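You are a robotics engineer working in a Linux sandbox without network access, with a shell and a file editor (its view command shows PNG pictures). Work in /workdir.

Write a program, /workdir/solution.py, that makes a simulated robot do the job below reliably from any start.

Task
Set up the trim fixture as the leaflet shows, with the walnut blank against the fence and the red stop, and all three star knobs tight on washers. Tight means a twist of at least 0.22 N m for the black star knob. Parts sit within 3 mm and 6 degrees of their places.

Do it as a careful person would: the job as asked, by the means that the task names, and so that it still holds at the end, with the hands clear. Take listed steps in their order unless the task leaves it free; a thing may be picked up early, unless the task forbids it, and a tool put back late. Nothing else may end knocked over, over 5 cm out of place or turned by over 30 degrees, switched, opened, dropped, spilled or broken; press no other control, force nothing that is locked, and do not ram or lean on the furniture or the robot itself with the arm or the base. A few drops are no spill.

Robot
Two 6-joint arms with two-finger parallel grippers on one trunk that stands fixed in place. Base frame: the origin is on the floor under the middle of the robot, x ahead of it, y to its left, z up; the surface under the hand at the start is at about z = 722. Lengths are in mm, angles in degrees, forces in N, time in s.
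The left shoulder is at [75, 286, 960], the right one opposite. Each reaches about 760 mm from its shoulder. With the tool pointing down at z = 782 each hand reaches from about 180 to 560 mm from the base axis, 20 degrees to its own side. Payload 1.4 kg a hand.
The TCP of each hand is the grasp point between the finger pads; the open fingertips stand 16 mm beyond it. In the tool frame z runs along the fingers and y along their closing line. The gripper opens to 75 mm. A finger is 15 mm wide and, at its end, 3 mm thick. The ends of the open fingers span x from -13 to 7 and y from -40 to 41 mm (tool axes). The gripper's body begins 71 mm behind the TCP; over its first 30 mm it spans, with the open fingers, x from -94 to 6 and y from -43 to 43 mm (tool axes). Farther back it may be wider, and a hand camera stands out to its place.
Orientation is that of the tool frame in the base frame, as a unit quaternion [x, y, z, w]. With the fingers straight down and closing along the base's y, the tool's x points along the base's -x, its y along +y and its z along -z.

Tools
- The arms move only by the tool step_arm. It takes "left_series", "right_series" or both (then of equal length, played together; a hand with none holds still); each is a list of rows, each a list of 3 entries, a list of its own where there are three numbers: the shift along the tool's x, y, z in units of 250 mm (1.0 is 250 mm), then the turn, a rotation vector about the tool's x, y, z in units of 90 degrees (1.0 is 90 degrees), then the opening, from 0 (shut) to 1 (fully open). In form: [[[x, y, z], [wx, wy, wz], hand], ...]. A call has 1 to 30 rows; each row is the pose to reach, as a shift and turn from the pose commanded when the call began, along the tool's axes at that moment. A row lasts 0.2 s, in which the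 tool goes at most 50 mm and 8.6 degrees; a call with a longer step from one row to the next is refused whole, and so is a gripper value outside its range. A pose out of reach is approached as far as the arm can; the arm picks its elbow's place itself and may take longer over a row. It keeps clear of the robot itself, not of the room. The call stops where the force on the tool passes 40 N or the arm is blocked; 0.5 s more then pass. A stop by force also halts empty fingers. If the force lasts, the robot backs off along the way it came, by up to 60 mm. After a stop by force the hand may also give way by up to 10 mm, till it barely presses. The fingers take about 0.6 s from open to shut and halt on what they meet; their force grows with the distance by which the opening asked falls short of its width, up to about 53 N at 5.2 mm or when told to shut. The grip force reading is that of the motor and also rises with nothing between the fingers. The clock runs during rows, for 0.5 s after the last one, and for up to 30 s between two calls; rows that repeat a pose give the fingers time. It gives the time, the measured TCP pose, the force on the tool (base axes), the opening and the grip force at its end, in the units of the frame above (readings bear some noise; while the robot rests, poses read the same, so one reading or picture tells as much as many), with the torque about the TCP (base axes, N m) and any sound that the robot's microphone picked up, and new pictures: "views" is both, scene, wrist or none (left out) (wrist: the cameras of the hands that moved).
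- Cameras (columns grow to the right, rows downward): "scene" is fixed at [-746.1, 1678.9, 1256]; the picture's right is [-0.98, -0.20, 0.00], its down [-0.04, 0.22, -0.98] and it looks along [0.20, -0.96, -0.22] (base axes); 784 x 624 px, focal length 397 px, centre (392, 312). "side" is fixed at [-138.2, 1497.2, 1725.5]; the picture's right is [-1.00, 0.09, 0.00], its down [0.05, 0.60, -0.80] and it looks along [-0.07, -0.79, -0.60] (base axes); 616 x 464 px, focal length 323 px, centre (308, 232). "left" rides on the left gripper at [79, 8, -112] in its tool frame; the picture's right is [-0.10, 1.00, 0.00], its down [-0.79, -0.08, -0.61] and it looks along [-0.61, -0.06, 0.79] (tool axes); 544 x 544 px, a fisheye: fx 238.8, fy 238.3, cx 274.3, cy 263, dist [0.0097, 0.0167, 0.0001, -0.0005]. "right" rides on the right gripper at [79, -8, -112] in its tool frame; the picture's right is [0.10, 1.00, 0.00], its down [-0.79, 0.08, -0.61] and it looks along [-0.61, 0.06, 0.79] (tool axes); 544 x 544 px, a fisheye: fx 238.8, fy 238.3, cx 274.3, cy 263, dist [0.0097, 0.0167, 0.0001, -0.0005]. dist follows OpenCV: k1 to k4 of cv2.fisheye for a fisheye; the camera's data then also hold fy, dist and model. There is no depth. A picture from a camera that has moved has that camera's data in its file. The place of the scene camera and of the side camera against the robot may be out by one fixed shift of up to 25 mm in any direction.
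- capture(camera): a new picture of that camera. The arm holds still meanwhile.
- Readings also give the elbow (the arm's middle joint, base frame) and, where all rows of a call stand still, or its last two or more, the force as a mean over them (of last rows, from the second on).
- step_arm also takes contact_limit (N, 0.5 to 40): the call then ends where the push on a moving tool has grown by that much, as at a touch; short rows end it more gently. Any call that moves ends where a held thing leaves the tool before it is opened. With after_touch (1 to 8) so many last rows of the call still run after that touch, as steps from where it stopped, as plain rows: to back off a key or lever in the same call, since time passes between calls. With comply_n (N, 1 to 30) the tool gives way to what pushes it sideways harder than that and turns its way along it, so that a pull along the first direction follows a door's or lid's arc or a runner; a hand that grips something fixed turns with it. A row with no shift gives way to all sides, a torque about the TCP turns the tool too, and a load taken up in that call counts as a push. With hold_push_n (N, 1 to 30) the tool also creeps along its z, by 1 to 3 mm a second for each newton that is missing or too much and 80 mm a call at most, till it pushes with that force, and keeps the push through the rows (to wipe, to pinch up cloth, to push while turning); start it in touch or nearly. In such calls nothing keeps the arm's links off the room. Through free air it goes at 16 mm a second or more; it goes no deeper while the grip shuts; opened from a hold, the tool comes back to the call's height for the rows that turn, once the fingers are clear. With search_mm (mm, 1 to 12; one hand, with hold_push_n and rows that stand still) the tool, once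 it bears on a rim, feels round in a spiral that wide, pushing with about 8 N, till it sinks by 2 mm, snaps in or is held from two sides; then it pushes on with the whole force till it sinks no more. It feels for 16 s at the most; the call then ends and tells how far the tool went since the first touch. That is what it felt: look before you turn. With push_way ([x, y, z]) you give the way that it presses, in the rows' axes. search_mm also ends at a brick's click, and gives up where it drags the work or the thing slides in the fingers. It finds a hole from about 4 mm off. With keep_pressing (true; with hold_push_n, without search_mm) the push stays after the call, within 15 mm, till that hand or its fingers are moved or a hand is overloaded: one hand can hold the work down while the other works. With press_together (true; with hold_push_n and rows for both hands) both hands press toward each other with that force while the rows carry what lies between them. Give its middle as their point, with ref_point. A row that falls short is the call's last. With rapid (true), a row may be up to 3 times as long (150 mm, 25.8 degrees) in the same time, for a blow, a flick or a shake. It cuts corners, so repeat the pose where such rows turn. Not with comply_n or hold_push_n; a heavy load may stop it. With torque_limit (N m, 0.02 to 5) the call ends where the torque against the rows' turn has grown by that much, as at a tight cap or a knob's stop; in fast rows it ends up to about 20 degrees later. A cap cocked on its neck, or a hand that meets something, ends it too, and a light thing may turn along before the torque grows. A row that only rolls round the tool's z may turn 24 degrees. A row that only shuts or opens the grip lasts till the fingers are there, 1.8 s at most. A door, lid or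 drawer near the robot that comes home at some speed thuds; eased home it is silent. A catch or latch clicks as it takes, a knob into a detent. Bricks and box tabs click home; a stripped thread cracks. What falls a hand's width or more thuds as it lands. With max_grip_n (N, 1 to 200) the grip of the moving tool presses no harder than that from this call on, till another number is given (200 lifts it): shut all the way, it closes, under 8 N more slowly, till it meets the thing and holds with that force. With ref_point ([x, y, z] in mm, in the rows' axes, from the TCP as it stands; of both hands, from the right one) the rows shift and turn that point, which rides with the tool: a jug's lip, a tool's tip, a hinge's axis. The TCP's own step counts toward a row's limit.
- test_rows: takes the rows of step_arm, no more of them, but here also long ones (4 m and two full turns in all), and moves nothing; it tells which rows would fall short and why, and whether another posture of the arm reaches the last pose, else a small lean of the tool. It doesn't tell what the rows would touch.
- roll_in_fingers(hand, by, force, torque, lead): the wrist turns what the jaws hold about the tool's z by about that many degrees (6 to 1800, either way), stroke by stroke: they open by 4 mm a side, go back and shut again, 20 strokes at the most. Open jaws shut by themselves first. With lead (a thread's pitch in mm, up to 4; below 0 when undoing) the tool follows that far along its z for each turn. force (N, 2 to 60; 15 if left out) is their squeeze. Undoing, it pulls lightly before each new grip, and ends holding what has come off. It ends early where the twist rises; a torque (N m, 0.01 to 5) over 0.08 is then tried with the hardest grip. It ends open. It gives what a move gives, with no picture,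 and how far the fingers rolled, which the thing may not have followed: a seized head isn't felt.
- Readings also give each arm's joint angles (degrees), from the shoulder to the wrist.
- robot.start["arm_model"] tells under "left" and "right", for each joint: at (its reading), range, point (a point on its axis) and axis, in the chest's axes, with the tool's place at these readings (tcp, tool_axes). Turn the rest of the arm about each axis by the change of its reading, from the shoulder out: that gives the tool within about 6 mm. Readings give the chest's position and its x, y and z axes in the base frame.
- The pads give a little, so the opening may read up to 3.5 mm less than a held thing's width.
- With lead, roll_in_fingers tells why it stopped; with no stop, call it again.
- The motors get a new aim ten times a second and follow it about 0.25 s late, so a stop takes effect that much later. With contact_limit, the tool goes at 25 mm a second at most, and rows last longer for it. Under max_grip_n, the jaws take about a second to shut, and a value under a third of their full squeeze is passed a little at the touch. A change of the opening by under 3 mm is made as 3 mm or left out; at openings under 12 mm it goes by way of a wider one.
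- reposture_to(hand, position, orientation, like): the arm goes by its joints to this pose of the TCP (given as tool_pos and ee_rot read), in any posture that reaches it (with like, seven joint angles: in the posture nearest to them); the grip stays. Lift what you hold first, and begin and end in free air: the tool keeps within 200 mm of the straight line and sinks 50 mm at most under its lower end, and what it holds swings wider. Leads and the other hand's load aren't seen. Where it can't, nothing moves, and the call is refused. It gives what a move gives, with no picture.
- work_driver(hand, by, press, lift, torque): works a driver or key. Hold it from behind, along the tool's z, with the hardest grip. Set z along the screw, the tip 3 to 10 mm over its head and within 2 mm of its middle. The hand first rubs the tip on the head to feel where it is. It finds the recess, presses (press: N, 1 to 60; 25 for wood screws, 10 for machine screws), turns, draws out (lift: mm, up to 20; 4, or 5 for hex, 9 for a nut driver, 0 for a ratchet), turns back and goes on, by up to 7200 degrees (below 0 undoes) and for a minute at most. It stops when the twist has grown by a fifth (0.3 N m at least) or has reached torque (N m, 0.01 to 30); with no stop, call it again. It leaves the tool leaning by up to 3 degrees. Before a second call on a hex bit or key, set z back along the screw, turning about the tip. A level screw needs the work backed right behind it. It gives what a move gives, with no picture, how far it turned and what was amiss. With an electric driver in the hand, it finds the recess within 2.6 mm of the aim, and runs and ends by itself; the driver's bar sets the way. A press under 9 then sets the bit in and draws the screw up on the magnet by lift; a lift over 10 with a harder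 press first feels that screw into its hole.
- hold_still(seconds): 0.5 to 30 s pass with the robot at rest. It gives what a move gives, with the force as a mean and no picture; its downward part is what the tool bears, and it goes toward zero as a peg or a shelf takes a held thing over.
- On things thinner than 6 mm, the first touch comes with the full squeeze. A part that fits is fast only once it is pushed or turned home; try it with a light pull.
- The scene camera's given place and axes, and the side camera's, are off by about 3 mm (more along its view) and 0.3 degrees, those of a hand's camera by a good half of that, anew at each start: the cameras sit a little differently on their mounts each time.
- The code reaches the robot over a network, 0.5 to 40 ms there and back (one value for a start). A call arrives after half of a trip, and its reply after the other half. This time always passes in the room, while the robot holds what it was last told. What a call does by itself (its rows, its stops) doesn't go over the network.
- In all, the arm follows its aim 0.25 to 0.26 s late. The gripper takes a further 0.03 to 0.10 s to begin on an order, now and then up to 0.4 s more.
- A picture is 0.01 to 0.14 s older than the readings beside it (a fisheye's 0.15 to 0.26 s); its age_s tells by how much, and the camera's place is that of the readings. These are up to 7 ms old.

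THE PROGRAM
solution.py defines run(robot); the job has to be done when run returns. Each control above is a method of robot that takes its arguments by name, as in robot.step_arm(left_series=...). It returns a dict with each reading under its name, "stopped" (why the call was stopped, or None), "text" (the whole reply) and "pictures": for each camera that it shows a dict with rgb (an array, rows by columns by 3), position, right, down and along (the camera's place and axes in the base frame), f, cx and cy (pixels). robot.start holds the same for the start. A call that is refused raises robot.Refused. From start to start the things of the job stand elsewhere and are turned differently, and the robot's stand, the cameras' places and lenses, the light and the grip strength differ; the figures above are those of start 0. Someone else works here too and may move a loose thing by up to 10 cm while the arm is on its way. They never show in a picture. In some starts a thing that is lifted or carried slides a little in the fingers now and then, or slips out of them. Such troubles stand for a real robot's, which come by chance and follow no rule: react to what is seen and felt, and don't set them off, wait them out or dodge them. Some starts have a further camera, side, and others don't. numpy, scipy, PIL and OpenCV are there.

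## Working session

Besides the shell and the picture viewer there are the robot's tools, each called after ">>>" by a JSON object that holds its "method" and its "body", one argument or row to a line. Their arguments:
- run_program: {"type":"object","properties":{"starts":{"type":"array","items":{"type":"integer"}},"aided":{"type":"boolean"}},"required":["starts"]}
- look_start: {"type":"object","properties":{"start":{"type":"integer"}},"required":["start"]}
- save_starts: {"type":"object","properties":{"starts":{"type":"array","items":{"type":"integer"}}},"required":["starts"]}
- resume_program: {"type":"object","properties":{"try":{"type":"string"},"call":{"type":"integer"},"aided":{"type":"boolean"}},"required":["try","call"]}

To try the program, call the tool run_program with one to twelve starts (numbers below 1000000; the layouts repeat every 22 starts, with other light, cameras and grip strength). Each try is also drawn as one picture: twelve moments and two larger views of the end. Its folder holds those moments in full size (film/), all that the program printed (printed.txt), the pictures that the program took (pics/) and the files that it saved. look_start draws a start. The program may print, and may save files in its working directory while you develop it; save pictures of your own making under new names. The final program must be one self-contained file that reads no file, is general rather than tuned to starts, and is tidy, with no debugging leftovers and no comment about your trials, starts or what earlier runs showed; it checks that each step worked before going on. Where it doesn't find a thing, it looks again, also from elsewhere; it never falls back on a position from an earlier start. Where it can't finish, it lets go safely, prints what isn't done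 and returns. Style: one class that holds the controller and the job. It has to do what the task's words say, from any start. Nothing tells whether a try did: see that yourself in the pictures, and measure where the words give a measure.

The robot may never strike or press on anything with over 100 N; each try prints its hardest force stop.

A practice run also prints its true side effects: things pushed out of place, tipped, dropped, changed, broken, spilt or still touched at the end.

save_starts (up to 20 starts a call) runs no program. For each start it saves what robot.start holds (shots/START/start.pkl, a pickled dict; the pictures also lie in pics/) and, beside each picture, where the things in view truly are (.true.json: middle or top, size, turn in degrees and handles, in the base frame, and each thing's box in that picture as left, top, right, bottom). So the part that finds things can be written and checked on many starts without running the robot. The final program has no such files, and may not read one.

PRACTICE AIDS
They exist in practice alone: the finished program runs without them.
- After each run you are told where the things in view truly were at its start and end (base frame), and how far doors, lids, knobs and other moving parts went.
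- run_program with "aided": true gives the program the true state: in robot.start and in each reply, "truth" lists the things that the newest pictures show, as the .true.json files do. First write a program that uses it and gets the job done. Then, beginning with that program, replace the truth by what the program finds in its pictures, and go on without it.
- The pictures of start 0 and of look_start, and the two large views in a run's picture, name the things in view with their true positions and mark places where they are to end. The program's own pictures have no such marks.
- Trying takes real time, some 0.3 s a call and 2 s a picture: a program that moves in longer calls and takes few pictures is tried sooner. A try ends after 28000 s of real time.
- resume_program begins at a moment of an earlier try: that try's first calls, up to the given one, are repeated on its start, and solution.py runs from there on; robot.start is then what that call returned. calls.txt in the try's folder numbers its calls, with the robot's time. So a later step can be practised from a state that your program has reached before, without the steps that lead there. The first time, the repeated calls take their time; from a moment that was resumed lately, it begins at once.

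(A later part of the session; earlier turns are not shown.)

```bash
cd /workdir && cat src/00_head.py src/10_init.py src/20_kin.py src/30_motion.py
```

```text
"""Sets up the trim fixture with two soft arms, guided by their hand cameras.

Lengths are in mm, angles in degrees and poses are 4 x 4 matrices. All planning is done in the
frame of the parts board: its origin lies on the table under the board's middle, x points away
from the robot and z up. Where the board stands, and how far each arm is from its readings, is
learnt from the pictures while the job goes on.
"""
from types import SimpleNamespace as Record

import cv2
import numpy as np
from scipy.spatial import ConvexHull
from scipy.spatial.transform import Rotation

X, Y, Z = np.eye(3)
DOWN = np.diag([-1.0, 1.0, -1.0])


def unit(v):
    return v / (np.linalg.norm(v, axis=-1, keepdims=True) + 1e-12)


def turn(vector):
    """Rotation matrices for rotation vectors."""
    vector = np.asarray(vector, float)
    flat = Rotation.from_rotvec(vector.reshape(-1, 3), degrees=True).as_matrix()
    return flat.reshape(vector.shape[:-1] + (3, 3))


def frame(place=(0, 0, 0), rotation=np.eye(3)):
    place, rotation = np.asarray(place, float), np.asarray(rotation, float)
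    pose = np.zeros(np.broadcast_shapes(place.shape[:-1], rotation.shape[:-2]) + (4, 4))
    pose[..., :3, :3], pose[..., :3, 3], pose[..., 3, 3] = rotation, place, 1
    return pose


def carry(pose, points):
    """Points of a frame, as seen from outside it."""
    points = np.asarray(points, float)
    origin = pose[..., :3, 3] if points.ndim == 1 else pose[..., None, :3, 3]
    return points @ np.swapaxes(pose[..., :3, :3], -1, -2) + origin


def nudge(pose, step):
    """The pose shifted by step[:3] and turned about its own origin by step[3:]."""
    step = np.asarray(step, float)
    return frame(pose[..., :3, 3] + step[..., :3], turn(step[..., 3:]) @ pose[..., :3, :3])


def between(start, goal):
    """The step that nudges one pose into another."""
    rotation = goal[..., :3, :3] @ np.swapaxes(start[..., :3, :3], -1, -2)
    vector = Rotation.from_matrix(rotation.reshape(-1, 3, 3)).as_rotvec(degrees=True)
    shift = goal[..., :3, 3] - start[..., :3, 3]
    return np.concatenate([shift, vector.reshape(shift.shape)], -1)


def raised(pose, height):
    return frame((0, 0, height)) @ pose


def spread(*deviations):
    """The covariance of independent errors."""
    return np.diag(np.hstack(deviations).astype(float) ** 2)


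def oblong(x0, x1, y0, y1):
    return np.array([(x0, y0), (x1, y0), (x1, y1), (x0, y1)], float)


def circle(radius, middle=(0, 0), count=24):
    angle = np.arange(count) * 2 * np.pi / count
    return np.c_[np.cos(angle), np.sin(angle)] * np.reshape(radius, (-1, 1)) + middle


def extruded(outline, low, high):
    return np.vstack([np.c_[outline, np.full(len(outline), z)] for z in (low, high)])


def convex(points):
    hull = ConvexHull(points)
    return Record(corners=hull.points[hull.vertices], planes=np.unique(hull.equations.round(6), axis=0))


def shape(prisms, holes=(), pieces=None, **more):
    """A body of upright prisms (outline, low, high) with holes (x, y, radius) and convex pieces."""
    pieces = [convex(extruded(*prism)) for prism in pieces or prisms]
    corners = np.vstack([piece.corners for piece in pieces])
    return Record(prisms=prisms, holes=holes, pieces=pieces, corners=corners,
                  radius=np.linalg.norm(corners, axis=1).max(), **more)


def bar(length, width, height, **more):
    cuts = np.linspace(-length / 2, length / 2, 5)
    sides, ends = (-width / 2, width / 2), (-height / 2, height / 2)
    return shape([(oblong(cuts[0], cuts[-1], *sides), *ends)],
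                 pieces=[(oblong(a, b, *sides), *ends) for a, b in zip(cuts, cuts[1:])], **more)


TABLE_HEIGHT = 722.0
BOARD_TOP, PLATE_TOP, STUD_TOP = 12.0, 28.9, 61.5
PIN_HOLES = [(12.7, 100.1), (12.7, -100.1)]
STUDS = [(-59.4, 80.2), (-59.4, -9.9), (-51.4, -112.2)]
STAR = circle(17.25 + 2.75 * np.cos(np.arange(48) * np.pi / 4), count=48)
COMB = np.array([(-75, 3.5), (62, 3.5), (75, 29.5), (-62, 29.5)])
SHAPES = {
    'board': shape([(oblong(-160, 160, -400, 400), 0, BOARD_TOP)]),
    'plate': shape([(oblong(-104.6, 35, -150, 150), BOARD_TOP, PLATE_TOP)], [(*at, 5.3) for at in PIN_HOLES]),
    'stud': shape([(circle(4), PLATE_TOP, STUD_TOP - 1)]),
    'pin block': shape([(oblong(-13.7, 13.7, -35.7, 35.7), BOARD_TOP, 26)]),
    'washer rail': shape([(oblong(-74.8, 74.8, -4, 4), BOARD_TOP, 20)]),
    'pin': shape([(circle(5), -24.6, 24.6)], mass=0.033),
    'fence': bar(280, 30, 30, holes=[(100, 0, 5.3), (-100, 0, 5.3)], mass=0.17),
    'stop': shape([(oblong(-21.75, 21.75, -34.75, 34.75), -7.8, 7.8)], [(0, -13, 4.4)], mass=0.05),
    'blank': bar(220, 12, 20, mass=0.035),
    'featherboard': shape([(np.vstack([oblong(-75, 75, -29.5, 3.5)[:3], COMB[[1, 2, 3, 0]]]), -8, 8)],
                          [(45, -14.6, 4.6), (-45, -14.6, 4.6)],
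                          [(oblong(-75, 75, -29.5, 3.5), -8, 8), (COMB, -8, 8)], mass=0.12),
    'washer': shape([(circle(12), -1.5, 1.5)], [(0, 0, 4.5)], mass=0.009),
    'knob': shape([(circle(9.5), -12, -1), (STAR, -1, 12)], [(0, 0, 4)],
                  [(circle(9.5), -12, -1), (STAR[4::8], -1, 12)]
                  + [(STAR[(np.r_[-3:4, 21:28] + first) % 48], -1, 12) for first in (0, 8, 16)], mass=0.025),
}
FIXED = [('board', (0, 0)), ('plate', (0, 0)), ('pin block', (-85, -345)), ('washer rail', (-30, -262))]
FIXED += [('stud', at) for at in STUDS]

COUNTS = {'featherboard': 1, 'stop': 1, 'fence': 1, 'blank': 1, 'knob': 3, 'pin': 2, 'washer': 3}
PIN_SEATS = [frame((*at, 42)) for at in PIN_HOLES]
SEATS = {'pin': PIN_SEATS,
         'fence': [frame((12.7, 0.5, PLATE_TOP + 15), turn(90 * Z))],
         'stop': [frame((-38.4, -112.2, PLATE_TOP + 8), turn(-90 * Z))],
         'blank': [frame((-8.3, 19.8, PLATE_TOP + 10), turn(90 * Z))],
         'featherboard': [frame((-45.1, 35.2, PLATE_TOP + 8), turn(-90 * Z))],
         'washer': [frame((*at, PLATE_TOP + 17.5)) for at in STUDS],
         'knob': [frame((*at, PLATE_TOP + 31)) for at in STUDS]}
BESIDE_FENCE = frame((-11, 9, 0))
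HOLDERS = {'pin': [frame((-85, y, 37)) for y in (-323, -367)] + PIN_SEATS,
           'washer': [frame((x, -262, 21.5)) for x in (-85, -30, 25)]}
LEAST_LIKENESS = {'featherboard': 0.25, 'stop': 0.25, 'fence': 0.2, 'blank': 0.2, 'knob': 0.18, 'pin': 0.18,
                  'washer': 0.33}

TABLE = np.array([(-390, -515), (260, 650)])
LEAFLET_FOOT = 172
LEAFLET = [np.array([(LEAFLET_FOOT + z / 1.45, y + side, z) for z in (0, 60, 280) for side in (0, 40)])
           for y in range(-220, 220, 40)]
RELIEF_MIDDLE = np.array([450, 700])


def resting(kind, *tilts):
    """The poses in which a part lies on the level z = 0 after these turns."""
    rotations = turn(np.array(tilts, float))
    return [frame((0, 0, -(SHAPES[kind].corners @ rotation[2]).min()), rotation) for rotation in rotations]


ROUND = ('pin', 'washer', 'knob')
HALF_TURNS = turn(180 * np.vstack([np.zeros(3), Y, X, Z]))
ROUND_TURNS = (turn(np.arange(0, 180, 15)[:, None] * Z)[:, None] @ HALF_TURNS).reshape(-1, 3, 3)
EQUAL_TURNS = {'pin': ROUND_TURNS, 'washer': ROUND_TURNS, 'knob': turn(np.arange(0, 360, 60)[:, None] * Z),
               'fence': HALF_TURNS, 'blank': HALF_TURNS, 'stop': HALF_TURNS[:2], 'featherboard': HALF_TURNS[:1]}
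RESTS = {'pin': resting('pin', 0 * X, 90 * Y), 'washer': resting('washer', 0 * X),
         'knob': resting('knob', 0 * X, 53 * X, 90 * X, 180 * X), 'fence': resting('fence', 0 * X, 90 * X),
         'blank': resting('blank', 0 * X, 90 * X), 'stop': resting('stop', 0 * X),
         'featherboard': resting('featherboard', 0 * X)}
USUAL_REST = {kind: rests[int(kind == 'pin')] for kind, rests in RESTS.items()}

# Grips: the turn of the closing line from the part's y, the width, the point held, and a cost.
GRIPS = {'pin': [(0, 10, (0, 0, 15), 0)],
         'washer': [(0, 24, (0, 0, 0), 0)],
         'knob': [(0, 35, (0, 0, 5.5), 0), (90, 40, (0, 0, 5.5), 0.5)],
         'fence': [(0, 30, (x, 0, 2), (x / 35) ** 2) for x in range(-60, 61, 15)],
         'blank': [(0, 12, (x, 0, 1), (x / 60) ** 2) for x in range(-80, 81, 20)],
         'stop': [(90, 44, (0, y, 2), (y / 30) ** 2) for y in (-12, 0, 12)] + [(0, 70, (0, 0, 2), 3)],
         'featherboard': [(0, 59, (x, 0, 2), (x / 30) ** 2) for x in range(-45, 46, 15)]}
# Where on the pads that point may lie: tool x and z, and a cost.
PADS = {'pin': [(-1, 5, 0)], 'washer': [(0, 11.5, 0), (0, 14.3, 1), (4, 14.5, 1.5), (-5, 14.5, 1.5)],
        'knob': [(-0.5, 9, 0), (0, 12.5, 0.7)], 'fence': [(-2, 3, 0)], 'blank': [(-1, 8, 0)],
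        'stop': [(-0.5, 9, 0), (0, 11, 0.3)], 'featherboard': [(-0.5, 9, 0), (0, 11, 0.3)]}

# Colours, as soft bounds on sums of log(R/B), log(R/G) and log brightness, all against the board's grey,
# and of log brightness against what lies around.
TINTS = {'stop': [((0, 1, 0, 0), 0.42, 9, 0.1), ((-0.6, 1, 0, 0), 0.05, 9, 0.05)],
         'featherboard': [((1, 0, 0, 0), 0.8, 9, 0.15), ((-0.09, 1, 0, 0), -9, 0.165, 0.025)],
         'fence': [((1, 0, 0, 0), 0.26, 1.1, 0.22), ((-0.36, 1, 0, 0), -9, 0.085, 0.025),
                   ((1.5, 0, 1, 0), -0.1, 9, 0.2)],
         'blank': [((0, 1, 0, 0), 0.08, 0.6, 0.04), ((-0.36, 1, 0, 0), 0.075, 0.25, 0.025),
                   ((1.2, 0, 1, 0), -9, 0.6, 0.1)],
         'pin': [((1, 0, 0, 0), 0.8, 9, 0.1), ((-0.09, 1, 0, 0), 0.09, 0.45, 0.03), ((0, 0, 1, 0), -1.3, 9, 0.2)],
         'knob': [((0, 0, 0, 1), -9, -0.45, 0.25), ((1, 0, 0, 0), -9, 0.4, 0.1)]}

# How a part goes on: its heights over the seat where it enters and where it is let go,
# and how many mm a degree of its turn matters.
FITS = {'pin': (12, 0, 0.02), 'fence': (38, 2, 1.8), 'stop': (33, 2, 0.5), 'blank': (0, 0, 0.7),
        'featherboard': (33, 19, 0.9), 'washer': (17, 5, 0.02), 'knob': (14, 7.4, 0.02)}
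JAW_ROOM = 6
PITCH = 1.25
TIGHT = 0.5
CARRY_COST = 3
RELAY_COST = {'pin': 6}

# Cuts through a finger, from its tip back: tool z, the span in x, and the span in y from its pad.
FINGER = [(16, -8, 7, 0, 3), (-12, -36, 8, 0, 5), (-55, -84, 11, 0, 23), (-71, -95, 11, 0, 24)]
HAND = [(oblong(-94, 8, -44, 44), -101, -68), (circle(30, (-44, 0), 12), -215, -101),
        (oblong(-150, -70, -32, 32), -220, -150)]
CAMERA_BODY = (oblong(74, 110, -26, 26), -140, -104)

JOINTS = [0, 1, 3, 4, 5, 6]
STIFFNESS = np.radians([80, 80, 80, 10, 10, 10])
FRICTION = np.array([0.45, 1.4, 0.8, 0.85, 0.8, 0.75])
PULSE_START = np.array([0.62, 1.8, 1.05, 0.95, 1.0, 0.88])
PULSE_GAIN = np.array([0.8, 0.9, 0.9, 0.65, 0.7, 0.75])
PULSE_EFFORT = np.array([0.2, 0.35, 0.35, 0.02, 0.02, 0.02])
JOINT_SETS = np.arange(1, 64)[:, None] >> np.arange(6) & 1

# An arm's hidden errors, where they lie in its estimate, and how large they may be.
OFFSET, SAG, SCALE, STAND, MOUNT, LOCAL = (slice(start, start + 6) for start in range(0, 36, 6))
LOCAL_ERROR = spread([0.8] * 3, [0.25] * 3)
HIDDEN_ERROR = spread([2.0] * 6, [0, 0.15, 0.25, 0.6, 0.6, 0.6], [0.5] * 6, [25, 25, 6, 0.4, 0.4, 2],
                      [1.3] * 3, [0.15] * 3, np.sqrt(np.diag(LOCAL_ERROR)))
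BOARD_SLIP = spread([0] * 18, [15, 25, 0, 0, 0, 2.5], [0] * 12)


class Mishap(Exception):
    """A step did not go as it should."""


class TrimFixture:
    """The controller of both arms and the job that they do."""

    def __init__(self, robot):
        self.robot = robot
        self.reply = robot.start
        self.random = np.random.default_rng(0)
        self.arms = [self.new_arm(name) for name in ('left', 'right')]
        self.fixed = [self.new_thing(kind, frame((*at, 0))) for kind, at in FIXED]
        self.parts = []
        self.hand_clouds = {}

    def new_arm(self, name):
        start = self.robot.start
        model = start['arm_model'][name]
        chest = frame(start['chest position'], np.transpose(start['chest axes']))
        home = frame(model['tcp'], Rotation.from_matrix(np.transpose(model['tool_axes'])).as_matrix())
        arm = Record(name=name, side=1 if name == 'left' else -1, home=chest @ home,
                     at=np.array(model['at'])[JOINTS], limits=np.array(model['range'])[JOINTS].T,
                     points=carry(chest, np.array(model['point'])[JOINTS]),
                     axes=unit(np.array(model['axis'])[JOINTS] @ chest[:3, :3].T),
                     stand=frame(), hidden=np.zeros(36), doubt=HIDDEN_ERROR.copy(),
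                     pulse=np.tile(PULSE_START, (2, 1)), opening=75.0, held=None)
        self.read(arm)
        arm.seen_at = arm.joints
        arm.aim = self.forward(arm, arm.joints).pose
        picture = start['pictures'][name]
        axes = np.transpose([picture['right'], picture['down'], picture['along']])
        arm.mount = np.linalg.inv(arm.aim) @ frame(picture['position'], Rotation.from_matrix(axes).as_matrix())
        return arm

    @staticmethod
    def new_thing(kind, pose):
        return Record(kind=kind, shape=SHAPES[kind], pose=pose, placed=False, tries=0)

    # Kinematics

    @staticmethod
    def forward(arm, joints, stand=frame()):
        """The tool's pose and Jacobian and the joints' points and axes, for any stack of angles."""
        steps = turn((joints - arm.at)[..., None] * arm.axes)
        links = frame(arm.points - (steps @ arm.points[..., None])[..., 0], steps)
        chain, points, axes = stand, [], []
        for index in range(6):
            chain = chain @ links[..., index, :, :]
            points.append(carry(chain, arm.points[index]))
            axes.append(chain[..., :3, :3] @ arm.axes[index])
        pose, points, axes = chain @ arm.home, np.stack(points, -2), np.stack(axes, -2)
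        sweep = np.radians(np.cross(axes, pose[..., None, :3, 3] - points))
        return Record(pose=pose, points=points, axes=axes,
                      jacobian=np.swapaxes(np.concatenate([sweep, axes], -1), -1, -2))

    @staticmethod
    def torques(state, place, force, first=6):
        """What a force at a place asks of the first so many joints, in N m."""
        moments = np.cross(place[..., None, :] - state.points, force) / 1000
        return (moments * state.axes).sum(-1) * (np.arange(6) < first)

    def bending(self, arm, joints):
        """How far the true joint angles lie from their readings, and the terms that make that up."""
        state = self.forward(arm, joints)
        points = np.moveaxis(state.points, -2, 0)
        masses = [(1.0, (points[1] + points[2]) / 2, 2), (0.9, (points[2] + points[3]) / 2, 3),
                  (0.5, points[4], 5), (0.8, carry(state.pose, (-44, 0, -100)), 6)]
        load = sum(self.torques(state, place, -9.81 * mass * Z, first) for mass, place, first in masses)
        travel = (joints - (0, 50, 65, 55, 90, 0)) / 60
        return arm.hidden[OFFSET] + arm.hidden[SAG] * load + arm.hidden[SCALE] * travel, load, travel

    def state(self, arm, joints=None):
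        """Where the arm truly is on the board at these readings, as far as that is known."""
        joints = arm.joints if joints is None else joints
        state = self.forward(arm, joints + self.bending(arm, joints)[0], self.stand(arm))
        state.pose = nudge(state.pose, arm.hidden[LOCAL])
        return state

    @staticmethod
    def stand(arm):
        return nudge(arm.stand, arm.hidden[STAND])

    def base(self, arm):
        return carry(self.stand(arm), arm.points[0])

    def tool(self, arm):
        return self.state(arm).pose

    def camera(self, arm):
        return self.tool(arm) @ nudge(arm.mount, arm.hidden[MOUNT])

    def inverse(self, arm, poses, near=None):
        """The readings that bring the tool to these poses, and how many degrees of room they leave."""
        stand, poses = self.stand(arm), nudge(poses, -arm.hidden[LOCAL])
        if near is None:
            local = np.linalg.inv(stand) @ poses
            wrist = carry(local, (-44, 0, -160)) - arm.points[0]
            bearing = np.degrees(np.arctan2(wrist[..., 1], wrist[..., 0]))
            heading = np.degrees(np.arctan2(-local[..., 0, 1], local[..., 1, 1]))
            near = np.zeros(poses.shape[:-2] + (6,)) + (0, 55, 70, 55, 90, 0)
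            near[..., 0], near[..., 5] = -arm.side * bearing, arm.side * ((heading - bearing + 180) % 360 - 180)
        joints = np.array(np.broadcast_to(near, poses.shape[:-2] + (6,)))
        low, high = arm.limits + self.bending(arm, arm.joints)[0]
        low[2] = 28
        weights = np.array([1, 1, 1, 4, 4, 4])
        for _ in range(14):
            state = self.forward(arm, joints, stand)
            error = between(state.pose, poses) * weights
            if np.abs(error).max() < 0.01:
                break
            slope = state.jacobian * weights[:, None]
            back = np.swapaxes(slope, -1, -2)
            step = np.linalg.solve(back @ slope + 0.003 * np.eye(6), back @ error[..., None])[..., 0]
            joints = np.clip(joints + step / np.maximum(1, np.abs(step).max(-1, keepdims=True) / 25), low, high)
        room = np.minimum(joints - low, high - joints)
        room = np.minimum(room.min(-1), np.maximum(room[..., 2] - 7, 0))
        room = np.where(np.abs(error).max(-1) < 0.3, room, -1)
        return joints - self.bending(arm, joints - self.bending(arm, joints)[0])[0], room

    def camera_slope(self, arm):
        """How the camera's pose changes with each of the arm's hidden errors."""
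        state, stand, camera = self.state(arm), self.stand(arm), self.camera(arm)
        _, load, travel = self.bending(arm, arm.joints)

        def about(pivot, axes):
            lever = np.radians(np.cross(axes.T, camera[:3, 3] - pivot).T)
            return np.block([[axes, lever], [np.zeros((3, 3)), axes]])

        at_tool = about(state.pose[:3, 3], np.eye(3))
        by_joint = at_tool @ state.jacobian
        return np.hstack([by_joint, by_joint * load, by_joint * travel, about(stand[:3, 3], np.eye(3)),
                          about(camera[:3, 3], state.pose[:3, :3]), at_tool])

    @staticmethod
    def forget(arm):
        """Lets the local part of the arm's error fade with the way gone since its last picture."""
        kept = np.ones(36)
        kept[LOCAL] = 0.9 * np.exp(-np.abs(arm.joints - arm.seen_at).max() / 30)
        arm.hidden = arm.hidden * kept
        arm.doubt = arm.doubt * np.outer(kept, kept)
        arm.doubt[LOCAL, LOCAL] += LOCAL_ERROR * (1 - kept[-1] ** 2)
        arm.seen_at = arm.joints

    # Motion

    def read(self, arm):
        """Takes the arm's readings from the last reply; the tool's place sharpens its rounded angles."""
        joints = np.array(self.reply[arm.name + '_joint angles'], float)[JOINTS]
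        state = self.forward(arm, joints)
        slope = state.jacobian[:3]
        miss = self.reply[arm.name + '_tool_pos'] - state.pose[:3, 3]
        arm.joints = joints + slope.T @ np.linalg.solve(slope @ slope.T + 6 * np.eye(3), miss)
        arm.width = self.reply[arm.name + '_width']
        arm.force = np.array(self.reply[arm.name + '_contact_force'])

    def take_aim(self, arm, joints):
        """Sends the arm to an absolute aim, so that the program knows what the motors were told."""
        arm.aim = self.forward(arm, joints).pose
        self.robot.reposture_to(hand=arm.name, position=arm.aim[:3, 3].tolist(),
                                orientation=Rotation.from_matrix(arm.aim[:3, :3]).as_quat().tolist())
        self.reply = self.robot.hold_still(seconds=0.5)
        self.read(arm)

    def play(self, arm, rows, **options):
        """Plays rows of joint aims, with what the held part weighs made up for."""
        rows = np.array(rows)
        if arm.held:
            rows -= self.torques(self.state(arm), arm.held.pose[:3, 3], -9.81 * arm.held.shape.mass * Z) / STIFFNESS
        aims = self.forward(arm, np.clip(rows, arm.limits[0] + 0.3, arm.limits[1] - 0.3)).pose
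        for first in range(0, len(aims), 30):
            self.send(arm, aims[first:first + 30], **options)

    def send(self, arm, aims, views='none', **options):
        steps = between(frame(), np.linalg.inv(arm.aim) @ np.array(aims))
        series = [[(step[:3] / 250).tolist(), (step[3:] / 90).tolist(), arm.opening / 75] for step in steps]
        self.reply = self.robot.step_arm(**{arm.name + '_series': series}, views=views, rapid=True, **options)
        arm.aim = aims[-1]
        self.read(arm)
        if arm.held:
            arm.held.pose = self.camera(arm) @ arm.grasp
        if self.reply['stopped']:
            reason = self.reply['stopped']
            self.take_aim(arm, arm.joints - (0, 2, 0, 0, 0, 0))
            raise Mishap(f'the {arm.name} arm was stopped: {reason}')

    def rows_along(self, arm, waypoints, speed):
        """Rows through joint waypoints that start and end gently and lead each joint by its friction."""
        waypoints = np.array(waypoints)
        poses = self.forward(arm, waypoints).pose
        shifts, turns = np.linalg.norm(between(poses[:-1], poses[1:]).reshape(-1, 2, 3), axis=2).T
        lengths = np.max([shifts, 3.6 * turns, 4 * np.abs(np.diff(waypoints, axis=0)).max(1)], 0) + 1e-6
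        along = np.r_[0, np.cumsum(lengths)]
        phase = np.linspace(0, 1, int(along[-1] / speed) + 4)
        eased = along[-1] * (phase - 0.7 * np.sin(2 * np.pi * phase) / (2 * np.pi))
        rows = np.transpose([np.interp(eased, along, column) for column in waypoints.T])
        half = (len(rows) + 1) // 2
        ways = np.array([rows[min(index + 2, len(rows) - 1)] - rows[max(index - half // 2 - 2, 0)]
                         for index in range(len(rows))])
        whole = waypoints[-1] - waypoints[0]
        ways = np.where(np.abs(ways) > 0.15, ways, whole * (np.abs(whole) > 0.15))
        return list(rows + np.sign(ways) * FRICTION)

    def follow(self, arm, *legs):
        """Moves through legs of (joint waypoints, mm a row) and leaves the motors slack at the end."""
        rows, joints = [], arm.joints
        for waypoints, speed in legs:
            rows += self.rows_along(arm, [joints, *waypoints], speed)
            joints = waypoints[-1]
        self.play(arm, rows + [rows[-1]] * 2 + [joints])

    def line(self, arm, goal, start=None, near=None):
        """Joint waypoints on a straight line, as far as the arm reaches along it."""
        start = self.tool(arm) if start is None else start
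        poses = nudge(start, between(start, goal) * np.linspace(0.2, 1, 5)[:, None])
        joints, room = self.inverse(arm, poses, arm.joints if near is None else near)
        return joints if room.min() >= 0 else joints[:max(1, np.argmax(room < 0))]

    def slide(self, arm, goal, speed=12):
        self.follow(arm, (self.line(arm, goal), speed))

    def travel(self, arm, goal):
        """Goes to these joint angles over everything on the table."""
        ground = self.relief(12, [arm.held])
        points = np.vstack([self.hand_points(arm.opening), self.held_points(arm)])
        phase = np.linspace(0, 1, 21)[1:, None]
        for arch in (0, 4, 8, 14, 22, 32):
            path = arm.joints + (goal - arm.joints) * np.clip(phase * 1.25 - 0.125, 0, 1)
            path[:, 1] -= arch * np.minimum(1, 10 * np.minimum(phase, 1 - phase))[:, 0]
            gaps = self.clearance(ground, self.state(arm, np.vstack([arm.joints, path])).pose, points)
            distance = np.abs(goal - arm.joints).max()
            if gaps[2:-2].min() > min(30, min(gaps[0], gaps[-1]) - 2 + distance):
                break
        self.follow(arm, (path, 45))

    def pulse(self, arm, error, point, spin=0.5, height=0.5, tilt=0.6):
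        """Corrects a small error of a point that rides with the tool, by one kick of the joints.

        The wrist's joints take fine steps and the large ones coarse steps, so those join in only where it pays.
        """
        state = self.state(arm)
        slope = state.jacobian.copy()
        slope[:3] += np.radians(np.cross(slope[3:].T, point - state.pose[:3, 3]).T)
        weights = np.array([1, 1, height, tilt, tilt, spin])
        slopes, error = slope * weights[:, None] * JOINT_SETS[:, None], error * weights
        back = np.swapaxes(slopes, 1, 2)
        steps = np.linalg.solve(back @ slopes + 0.02 * np.eye(6), back @ error[:, None])
        best = np.argmin((((slopes @ steps)[..., 0] - error) ** 2).sum(1) + JOINT_SETS @ PULSE_EFFORT)
        step, used = steps[best, :, 0], JOINT_SETS[best]
        start, way, size = arm.joints, np.sign(step) * used, np.abs(step)
        if size.max() > 2.5:
            self.follow(arm, ([start + step], 10))
            return
        row, column = (way > 0).astype(int), np.arange(6)
        kick = start + way * (arm.pulse[row, column] + size + (1 / PULSE_GAIN - 1) * np.minimum(size, 0.8))
        self.play(arm, [start, kick, kick, start + step])
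        gone = (arm.joints - start) * way
        short = np.where(gone < 0.03, np.maximum(size, 0.2), size - gone)
        learnt = arm.pulse[row, column] + 0.5 * np.clip(short, -0.5, 0.5) * used
        arm.pulse[row, column] = np.clip(learnt, 0.5 * PULSE_START, 2 * PULSE_START)

    def settle(self, arm, goal, across=1.0, upright=1.5, tries=5):
        """Brings the tool to a pose close by, going by the readings."""
        for _ in range(tries):
            tool = self.tool(arm)
            error = between(tool, goal)
            if np.hypot(*error[:2]) < across and abs(error[2]) < upright and np.abs(error[3:]).max() < 1.2:
                break
            self.pulse(arm, error, tool[:3, 3], height=across / upright)

    def grip(self, arm, opening, force=200):
        arm.opening = float(np.clip(opening, 0, 75))
        self.send(arm, [arm.aim] * 5, max_grip_n=force)

    def look(self, arm):
        """Takes a picture with the arm at rest and finds the camera in it."""
        self.send(arm, [arm.aim], views='wrist')
        self.forget(arm)
        view = self.new_view(arm, self.reply['pictures'][arm.name])
        self.locate(view)
        if arm.held:
            arm.held.pose = self.camera(arm) @ arm.grasp
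        return view
```

```bash
cd /workdir && cat src/40_vision.py src/45_find.py
```

```text
    # Pictures

    @staticmethod
    def project(view, points):
        local = (points - view.pose[:3, 3]) @ view.pose[:3, :3]
        across = np.hypot(local[..., 0], local[..., 1]) + 1e-9
        angle = np.minimum(np.arctan2(across, local[..., 2]), 1.8)
        radius = angle * np.polyval(view.lens, angle ** 2)
        return local[..., :2] * (radius / across)[..., None] * view.focal + view.centre

    @staticmethod
    def rays(view, pixels):
        flat = (pixels - view.centre) / view.focal
        angle = radius = np.hypot(flat[..., 0], flat[..., 1]) + 1e-9
        for _ in range(6):
            angle = radius / np.polyval(view.lens, angle ** 2)
        local = np.concatenate([flat * (np.sin(angle) / radius)[..., None], np.cos(angle)[..., None]], -1)
        return local @ view.pose[:3, :3].T

    def on_level(self, view, pixels, height):
        """Where the rays through these pixels meet a level."""
        rays, eye = self.rays(view, pixels), view.pose[:3, 3]
        return eye + rays * ((height - eye[2]) / np.minimum(rays[..., 2], -1e-3))[..., None]

    @staticmethod
    def sample(image, pixels):
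        grid = pixels.reshape(len(pixels), -1, 2).astype(np.float32)
        values = cv2.remap(image, grid, None, cv2.INTER_LINEAR, borderMode=cv2.BORDER_CONSTANT)
        return values.reshape(pixels.shape[:-1] + image.shape[2:])

    def cover(self, view, pieces, margin=0):
        """The pixels that these convex clouds of points cover."""
        mask = np.zeros(view.image.shape[:2], np.uint8)
        for piece in pieces:
            outline = cv2.convexHull((self.project(view, piece) * 16).astype(np.int32))
            cv2.fillConvexPoly(mask, outline, 1, shift=4)
        return cv2.dilate(mask, np.ones((2 * margin + 1,) * 2, np.uint8)) > 0

    @staticmethod
    def finger_pieces(width):
        pieces = []
        for side in (1, -1):
            cuts = [np.c_[oblong(x0, x1, y0, y1) + (0, width / 2), np.full(4, z)] * (1, side, 1)
                    for z, x0, x1, y0, y1 in FINGER]
            pieces += [np.vstack(pair) for pair in zip(cuts, cuts[1:])]
        return pieces

    def new_view(self, arm, picture):
        """A picture of a hand camera, with the pixels that the hand itself leaves free."""
        view = Record(arm=arm, pose=self.camera(arm), lens=np.r_[picture['dist'][::-1], 1], tints={},
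                      focal=np.array([picture['f'], picture['fy']]), centre=np.array([picture['cx'], picture['cy']]),
                      image=cv2.GaussianBlur(picture['rgb'].astype(np.float32), (0, 0), 0.6))
        rows, columns = np.indices(view.image.shape[:2])
        inside = np.hypot(columns - view.centre[0], rows - view.centre[1]) < 1.09 * view.focal[0]
        carriage = oblong(-95, 11, -arm.width / 2 - 24, max(44, arm.width / 2 + 24)) * (1, arm.side)
        hand = self.finger_pieces(arm.width) + [extruded(*prism) for prism in HAND + [(carriage, -72, -63)]]
        view.free = inside & ~self.cover(view, [carry(self.tool(arm), piece) for piece in hand], 4)
        return view

    def tint(self, view, kind):
        """How much each pixel has the colour of this kind of part, from 0 to 1."""
        if not view.tints:
            grid = np.stack(np.meshgrid(np.arange(-150, 151, 10), np.arange(-390, 391, 10), [BOARD_TOP]), -1)
            grid = grid.reshape(-1, 3)
            pixels = self.project(view, grid[~self.hidden_by(self.fixed[1], view.pose[:3, 3], grid, 3)])
            colours = self.sample(view.image, pixels)[self.sample(view.free.astype(np.float32), pixels) > 0.99]
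            grey = np.median(colours, 0) if len(colours) > 20 else np.full(3, 120.0)
            red, green, blue = np.moveaxis(np.log((view.image + 2) / (grey + 2)), -1, 0).astype(np.float32)
            bright = np.maximum(red, blue)
            around = cv2.morphologyEx(cv2.blur(bright, (5, 5)), cv2.MORPH_CLOSE, np.ones((65, 65), np.uint8))
            view.tints[None] = np.dstack([red - blue, red - green, bright, bright - around.clip(-0.6, 0.1)])
            slope = np.hypot(*np.gradient(green))
            view.tints['washer'] = slope ** 2 / (slope ** 2 + 0.035 ** 2)
        if kind not in view.tints:
            tint = 1
            for weights, low, high, soft in TINTS[kind]:
                value = view.tints[None] @ np.float32(weights)
                tint = tint * np.clip(0.5 + np.minimum(value - low, high - value) / (2 * soft), 0, 1)
            view.tints[kind] = tint
        return view.tints[kind]

    # Edges

    @staticmethod
    def edges(thing, eye):
        """Short lengths of the edges that face the eye: middles, ways, and kinds.

        Kind 1 is part of the outline and 2 the rim of a hole; both have their inside on the left.
        """
        eye = carry(np.linalg.inv(thing.pose), eye)
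        runs = []
        for outline, low, high in thing.shape.prisms:
            ahead = np.roll(outline, -1, 0)
            way = unit(ahead - outline)
            front = ((eye[:2] - outline) * way[:, ::-1] * (1, -1)).sum(1) > 0
            for level, sense, facing in ((high, 1, eye[2] > high), (low, -1, eye[2] < low)):
                ends = [np.c_[points, np.full(len(points), level)][front | facing] for points in (outline, ahead)]
                runs.append((*ends[::sense if facing else -sense], (front != facing)[front | facing]))
            before = np.roll(front, 1)
            sharp = (way * np.roll(way, 1, 0)).sum(1) < 0.6
            shown = (front != before) | (front & sharp & (len(outline) < 12))
            heights = np.where(before[shown, None], (low, high), (high, low)).T
            runs.append((*(np.c_[outline[shown], z] for z in heights), (front != before)[shown]))
        top, bottom = thing.shape.corners[:, 2].max(), thing.shape.corners[:, 2].min()
        for x, y, radius in thing.shape.holes:
            rim = np.c_[circle(radius, (x, y), 16), np.full(16, top if eye[2] > top else bottom)]
            runs.append((rim, np.roll(rim, -1 if eye[2] > top else 1, 0), np.full(16, 2)))
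        starts, ends, kinds = (np.concatenate(column) for column in zip(*runs))
        counts = np.maximum(1, np.linalg.norm(ends - starts, axis=1) // (2.9 + thing.shape.radius / 200)).astype(int)
        run = np.repeat(np.arange(len(counts)), counts)
        ways = (ends - starts)[run] / counts[run, None]
        middles = starts[run] + ways * (np.arange(len(run)) - (np.cumsum(counts) - counts)[run] + 0.5)[:, None]
        return carry(thing.pose, middles), ways @ thing.pose[:3, :3].T, kinds[run]

    @staticmethod
    def hidden_by(thing, eye, points, margin):
        """Which points lie behind or within the thing, made thicker by the margin."""
        back = np.linalg.inv(thing.pose)
        eye, points = carry(back, eye), carry(back, points)
        hidden = np.zeros(len(points), bool)
        near = np.linalg.norm(np.cross(unit(points - eye), eye), axis=1) < thing.shape.radius + 2
        for piece in thing.shape.pieces if near.any() else ():
            normals = piece.planes[:, :3]
            rate = (points[near] - eye) @ normals.T
            cross = (margin - piece.planes[:, 3] - normals @ eye) / np.where(np.abs(rate) < 1e-9, 1e-9, rate)
            hidden[near] |= np.where(rate < 0, cross, 0).max(1) < np.where(rate >= 0, cross, 1).min(1).clip(max=1)
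        return hidden

    def probe(self, view, things, pivot, doubt):
        """Seeks the visible edges of these things in the picture, each across its own way."""
        eye = view.pose[:3, 3]
        found = [self.edges(thing, eye) for thing in things]
        names = np.repeat([thing.kind for thing in things], [len(points) for points, _, _ in found])
        points, ways, kinds = (np.concatenate(column) for column in zip(*found))
        free = view.free.astype(np.float32)
        shown = (self.sample(free, self.project(view, points)) > 0.5) & ((names != 'board') | (points[:, 2] > 11))
        for other in self.fixed + self.parts + things[:1]:
            loose = all(other is not thing for thing in things + self.fixed)
            margin = 1.0 if loose and things[0] is self.fixed[0] else -0.3
            shown[shown] = ~self.hidden_by(other, eye, points[shown], margin) if shown.any() else False
        if not shown.any():
            return None
        points, ways, kinds, names = points[shown], ways[shown], kinds[shown], names[shown]
        pixels = self.project(view, points)
        along = (self.project(view, points + ways / 100) - pixels) * 100
        share = np.minimum(1, np.linalg.norm(along, axis=1) / 4)
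        along = unit(along)
        across = along[:, ::-1] * (-1, 1)
        slope = ((self.project(view, points + np.eye(3)[:, None] / 100) - pixels) * across).sum(-1).T * 100
        slope = np.c_[slope, np.radians(np.cross(points - pivot, slope))]
        reach = int(np.clip(2.5 * np.percentile(np.sqrt((slope @ doubt * slope).sum(1)), 80), 4, 60))
        offsets = np.arange(-reach - 2.0, reach + 3)
        line = pixels[:, None] + across[:, None] * offsets[:, None]
        colour = sum(self.sample(view.image, line + side * along[:, None]) for side in (-1.3, 0, 1.3)) / 3
        change = (colour[:, 2:] - colour[:, :-2]) / 2
        strength = np.sqrt((change ** 2).mean(-1) + 3 * change.var(-1))
        outward_lighter = ((kinds == 2) & (names != 'washer')) | ((kinds == 1) & (names == 'stud'))
        strength[outward_lighter] = change[outward_lighter].mean(-1)
        strength[names == 'board'] = change[names == 'board'] @ (0.8, 0, -0.8)
        strength = np.maximum(strength, 0) * (self.sample(free, line[:, 1:-1]) > 0.99)
        before, here, after = strength[:, :-2], strength[:, 1:-1], strength[:, 2:]
        peaks = (here > before) & (here >= after) & (before > 0) & (after > 0)
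        contrast = peaks * here / (colour[:, 2:-2].mean(-1) + 25)
        weight = contrast ** 2 / (contrast ** 2 + 0.03 ** 2) * (contrast > 0.01)
        if things[0].kind in TINTS:
            tint = self.sample(self.tint(view, things[0].kind), line)
            inner, outer = tint[:, :-4], tint[:, 4:]
            weight *= np.where(kinds[:, None] == 1, 0.15 + 0.85 * inner * (1 - 0.7 * outer), 0.7)
        best = np.argsort(-weight * (1 + contrast), 1)[:, :4]
        shift = offsets[2:-2] + np.clip((before - after) / 2 / np.minimum(before - 2 * here + after, -1e-9), -0.5, 0.5)
        return Record(shift=np.take_along_axis(shift, best, 1), weight=np.take_along_axis(weight, best, 1),
                      share=share, slope=slope, reach=np.full(len(share), reach))

    @staticmethod
    def agreement(edges, steps, blur):
        misfit = edges.shift - (steps @ edges.slope.T)[..., None]
        return edges.weight * edges.share[:, None] / (1 + (misfit / blur) ** 2) ** 2

    def descend(self, edges, step, mean, sureness, blurs):
        """Robust least squares from one first guess: the step, its information, and its merit."""
        rows = np.arange(len(edges.share))
        for blur in blurs:
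            agreement = self.agreement(edges, step, blur)
            best = agreement.argmax(1)
            weighted = edges.slope.T * agreement[rows, best] / 0.8 ** 2
            information = weighted @ edges.slope
            step = np.linalg.solve(information + sureness, weighted @ edges.shift[rows, best] + sureness @ mean)
        merit = self.agreement(edges, step, blurs[-1]).max(1).sum()
        return Record(step=step, information=information, merit=merit, count=edges.share.sum(), edges=edges,
                      rank=merit - (step - mean) @ sureness @ (step - mean) / 2)

    def align(self, views, things, pivot, doubt):
        """Finds the motion about the pivot that lays the things' edges on those in the pictures."""
        sureness, moved, fit = np.linalg.inv(doubt), frame(pivot), None
        for _ in range(4):
            back = frame(pivot) @ np.linalg.inv(moved)
            probes = [self.probe(Record(**{**vars(view), 'pose': back @ view.pose}), things, pivot, doubt)
                      for view in views]
            probes = [vars(probe) for probe in probes if probe]
            if not probes:
                return None
            edges = Record(**{key: np.concatenate([probe[key] for probe in probes]) for key in probes[0]})
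            mean, reach = between(frame(pivot), back @ frame(pivot)), edges.reach.max()
            if reach > 5:
                guesses = self.random.multivariate_normal(np.zeros(6), doubt, 20 * reach + 100)
                guesses[0] = 0
                few = Record(**{key: value[::1 + len(value) // 300] for key, value in vars(edges).items()})
                order = np.argsort(-self.agreement(few, guesses, reach / 5).max(-1).sum(-1))[:10]
                fits = [self.descend(edges, guess, mean, sureness, np.geomspace(reach * 0.3, 1.5, 8))
                        for guess in guesses[order]]
                fit = max(fits, key=lambda candidate: candidate.rank)
            else:
                fit = self.descend(edges, np.zeros(6), mean, sureness, [2, 1.5, 1, 1, 0.8, 0.8])
            moved = moved @ frame(fit.step[:3], turn(fit.step[3:]))
            doubt = doubt / 9
            if reach <= 5 and np.abs(edges.slope @ fit.step).max() < 0.7:
                break
        fit.motion = moved @ np.linalg.inv(frame(pivot))
        return fit

    def locate(self, view):
        """Finds the camera by the board's edges, and learns the arm's errors from that."""
        arm = view.arm
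        slope = self.camera_slope(arm)
        fit = self.align([view], self.fixed, view.pose[:3, 3], slope @ arm.doubt @ slope.T)
        if fit and fit.merit < 0.33 * fit.count:
            wider = arm.doubt + BOARD_SLIP
            second = self.align([view], self.fixed, view.pose[:3, 3], slope @ wider @ slope.T)
            if second and second.merit > 1.3 * fit.merit + 10:
                fit, arm.doubt = second, wider
        view.located = bool(fit) and fit.merit > max(25, 0.15 * fit.count)
        if view.located:
            expected = slope @ arm.doubt @ slope.T
            found = np.linalg.inv(fit.motion) @ view.pose
            noise = np.linalg.inv(fit.information + 1e-6 * np.eye(6)) * 2
            gain = arm.doubt @ slope.T @ np.linalg.inv(expected)
            for _ in range(2):
                arm.hidden = arm.hidden + gain @ between(self.camera(arm), found)
            arm.doubt = arm.doubt - arm.doubt @ slope.T @ np.linalg.solve(expected + noise, slope @ arm.doubt)
            view.pose = found
        return fit

    def find_board(self, views):
        """Seeks the grey board on the wooden table; the pose found is in the views' own frame."""
        cell = 6
        xs, ys = np.arange(150, 960, cell), np.arange(-900, 901, cell)
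        grid = np.stack(np.meshgrid(xs, ys, [TABLE_HEIGHT + BOARD_TOP], indexing='ij'), -1)[:, :, 0]
        greyness = 0
        for view in views:
            pixels = self.project(view, grid)
            colour = self.sample(view.image, pixels)
            warmth = (colour[..., 0] - colour[..., 2]) / (colour[..., 0] + colour[..., 2] + 20)
            light = colour.mean(-1) * (self.sample(view.free.astype(np.float32), pixels) > 0.99)
            usable = light > 0.4 * np.percentile(light, 95)
            low, high = np.percentile(warmth[usable], (5, 60))
            greyness = greyness + np.clip(((low + high) / 2 - warmth) / (high - low) * 3, -1, 1) * usable
        offsets = np.stack(np.meshgrid(*[np.arange(-80, 81) * cell] * 2, [0], indexing='ij'), -1)[:, :, 0]
        found = []
        for yaw in range(-45, 46, 3):
            beyond = (np.abs(offsets @ turn(yaw * Z)) - (160, 400, 100)).max(-1)
            template = np.select([beyond < -50, beyond < 0, beyond < 50], [0.3, 1, -1]).astype(np.float32)
            match = cv2.filter2D(greyness.astype(np.float32), -1, template, borderType=cv2.BORDER_CONSTANT)
            row, column = np.unravel_index(match.argmax(), match.shape)
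            found.append((match.max() / np.abs(template).sum(), xs[row], ys[column], yaw))
        match, x, y, yaw = max(found)
        return frame((x, y, TABLE_HEIGHT), turn(yaw * Z)), match

    def refine(self, part, views, doubt):
        """Fits a part's pose to its edges in the pictures."""
        fit = self.align(views, [part], part.pose[:3, 3], doubt)
        if fit:
            part.pose = fit.motion @ part.pose
        return fit

    # Finding parts

    def loose(self):
        return [part for part in self.parts if not part.placed]

    def sightings(self, kind, views, middle, reach):
        """Poses in which the pictures, laid out on the table, look like this kind of part; the best first."""
        cell = 1.5 if kind in ('pin', 'washer') else 3
        low, high = np.maximum(TABLE[0], middle[:2] - reach), np.minimum(TABLE[1], middle[:2] + reach)
        grid = np.stack(np.meshgrid(*map(np.arange, low, high, (cell, cell)), indexing='ij'), -1)
        ground = self.height_at(self.relief(0, self.loose()), grid)
        points = np.dstack([grid, ground + USUAL_REST[kind][2, 3] * (2 if kind == 'washer' else 1)])
        known = [carry(part.pose, piece.corners) for part in self.parts for piece in part.shape.pieces
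                 if not (part.placed and part.kind in ('stop', 'featherboard'))]
        looks = weights = 0
        for view in views:
            clear = (view.free & ~self.cover(view, known + LEAFLET, 3)).astype(np.float32)
            pixels, sight = self.project(view, points), view.pose[:3, 3] - points
            weight = self.sample(clear, pixels) * (250 * sight[..., 2] / (sight ** 2).sum(-1)) ** 3
            looks = looks + weight * (2 * self.sample(self.tint(view, kind), pixels) - 1)
            weights = weights + weight
        looks = (looks / (weights + 0.01)).astype(np.float32)
        found = []
        for pose, template in self.templates(kind, cell):
            match = cv2.filter2D(looks, -1, template, borderType=cv2.BORDER_CONSTANT) * (ground < 50)
            peaks = (match == cv2.dilate(match, np.ones((9, 9), np.uint8))) & (match > 0.4)
            found += [(match[at], frame((*grid[at], ground[at])) @ pose) for at in zip(*np.nonzero(peaks))]
        kept = []
        for _, pose in sorted(found, key=lambda pair: -pair[0]):
            if all(np.linalg.norm(pose[:2, 3] - other[:2, 3]) > 18 for other in kept):
                kept.append(pose)
        return kept

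    @staticmethod
    def templates(kind, cell):
        """A part's resting poses, each with a picture from above that is positive on it and negative round it."""
        size = int((SHAPES[kind].radius + 14) / cell)
        grid = np.stack(np.meshgrid(*[np.arange(-size, size + 1) * cell] * 2, indexing='ij'), -1)
        yaws = [0] if kind in ('knob', 'washer') else np.arange(0, 180, 4 if SHAPES[kind].radius > 100 else 10)
        for yaw in yaws:
            pose = frame(rotation=turn(yaw * Z)) @ USUAL_REST[kind]
            planes = ConvexHull(carry(pose, SHAPES[kind].corners)[:, :2]).equations
            beyond = (grid @ planes[:, :2].T + planes[:, 2]).max(-1)
            if kind == 'washer':
                on = (np.abs(beyond) < 0.9) | (np.abs(beyond + 7.6) < 0.9)
                off = (np.abs(beyond + 3.8) < 1.2) | (np.abs(beyond - 6) < 1.5)
            else:
                on, off = beyond < -2 * (kind == 'knob'), (beyond > cell) & (beyond < 4 * cell)
            yield pose, (on / on.sum() - off / off.sum()).astype(np.float32)

    def guesses(self, kind, sighting):
        """The poses that a sighting may stand for."""
        place = sighting[:3, 3] - USUAL_REST[kind][2, 3] * Z
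        if kind == 'knob':
            ground = self.height_at(self.relief(0, self.loose()), place[:2] + circle(9, count=8))
            return [frame((*place[:2], level), turn(yaw * Z)) @ rest for level in np.unique(ground)
                    for rest in RESTS[kind] for yaw in ((0, 30) if abs(rest[2, 2]) > 0.99 else range(0, 360, 30))]
        yaw = np.degrees(np.arctan2(-sighting[0, 1], sighting[1, 1]))
        halves = (0, 180) if kind in ('stop', 'featherboard') else (0,)
        shifts = np.arange(-36, 37, 12) if kind in ('fence', 'blank') else (0,)
        return [frame(place, turn((yaw + half) * Z)) @ frame(shift * X) @ rest
                for rest in RESTS[kind] for half in halves for shift in shifts]

    def likeness(self, part, views, fit):
        """How well a fitted part explains the pictures, from 0 to 1: by all its edges, by those that
        fix it in its least certain direction, and by its colour."""
        if not fit or fit.count < 8:
            return 0
        ways = unit(fit.edges.slope[:, :3]) @ part.pose[:3, :2]
        agreement = self.agreement(fit.edges, fit.step, 0.8).max(1)
        weakest = (agreement @ ways ** 2 / (fit.edges.share @ ways ** 2 + 2)).min()
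        likeness = (fit.merit / (fit.count + 5) + weakest) / 2
        if part.kind in TINTS:
            pieces = [carry(part.pose, piece.corners) for piece in part.shape.pieces]
            inside, near = (np.hstack([self.tint(view, part.kind)[self.cover(view, pieces, margin) & view.free]
                                       for view in views]) for margin in (0, 6))
            outside = (near.sum() - inside.sum()) / (len(near) - len(inside) + 1)
            likeness *= np.clip(0.4 + inside.sum() / (len(inside) + 1) - outside, 0, 1)
        return likeness

    def examine(self, kind, poses, views, shift=4):
        """The part of this kind that fits the pictures best, starting from each of these poses."""
        place = poses[0][:3, 3]
        views = [view for view in views if self.sample(view.free.astype(np.float32), self.project(view, place[None]))]
        views = sorted(views, key=lambda view: np.sum((view.pose[:3, 3] - place) ** 2) / view.pose[2, 3])[:3]
        best = Record(likeness=0)
        for pose in poses if views else ():
            ground = self.height_at(self.relief(0, self.loose()), carry(pose, SHAPES[kind].corners))
            may_lean = pose[2, 2] > 0.9 if kind == 'pin' else np.ptp(ground) > 5 and kind != 'washer'
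            for leaning in range(1 + may_lean):
                part = self.new_thing(kind, pose)
                spin = min(10, 350 / part.shape.radius)
                fit = self.refine(part, views, self.pose_doubt(part, shift, 0.4 + 2 * leaning, 0.5 + 5 * leaning, spin))
                part.likeness = self.likeness(part, views, fit) * (0.7 if kind == 'pin' else 0.88) ** leaning
                best = max(best, part, key=lambda thing: thing.likeness)
        return best

    def find(self, kind, views, count=1, middle=np.zeros(3), reach=700):
        """Up to so many parts of this kind that the pictures show near a place and that are not yet known."""
        if not views:
            return []
        choices = [self.guesses(kind, pose) for pose in self.sightings(kind, views, middle, reach)[:count + 2]]
        choices += [[pose] for pose in HOLDERS.get(kind, ()) if np.abs(pose[:2, 3] - middle[:2]).max() < reach]
        found = []
        for part in sorted((self.examine(kind, poses, views) for poses in choices), key=lambda part: -part.likeness):
            if part.likeness > LEAST_LIKENESS[kind] and len(found) < count and not any(
                    other.kind == kind and np.linalg.norm((other.pose - part.pose)[:2, 3]) < 20
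                    for other in self.parts + found):
                found.append(part)
        return found

    def close_views(self, place):
        """Pictures of a place from two sides, by the nearer hand."""
        for arm in sorted(self.arms, key=lambda arm: np.linalg.norm(self.base(arm) - place)):
            views = [self.look_at(arm, place, 200, 15, swing) for swing in (-25, 25)]
            views = [view for view in views if view and view.located]
            if views:
                return views
        return []

    def fetch(self, kind, goal):
        """A loose part of this kind, freshly seen: where it was last, or else anywhere on the table."""
        place, tries = HOLDERS.get(kind, [goal])[0][:3, 3], 0
        known = [part for part in self.loose() if part.kind == kind]
        if known:
            last = min(known, key=lambda part: np.linalg.norm((part.pose - goal)[:3, 3]) + 400 * part.tries)
            place, tries = last.pose[:3, 3] * (1, 1, 0) + 25 * Z, last.tries
            self.parts = [part for part in self.parts if part is not last]
        others = np.stack(np.meshgrid((-270, -80, 90), np.arange(-440, 441, 220), [BOARD_TOP]), -1).reshape(-1, 3)
        for at in [place, *sorted(others, key=lambda other: np.linalg.norm(other - place))]:
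            missing = COUNTS[kind] - sum(part.kind == kind for part in self.parts)
            found = self.find(kind, self.close_views(at), missing, at, 150 + SHAPES[kind].radius)
            self.note('fetch', kind, at, [(round(part.likeness, 2), part.pose[:3, 3].round(1).tolist()) for part in found])
            if found:
                self.parts += found
                part = min(found, key=lambda part: np.linalg.norm(part.pose[:3, 3] - at))
                part.tries = tries
                return part
        raise Mishap(f'no loose {kind} is to be seen')
```

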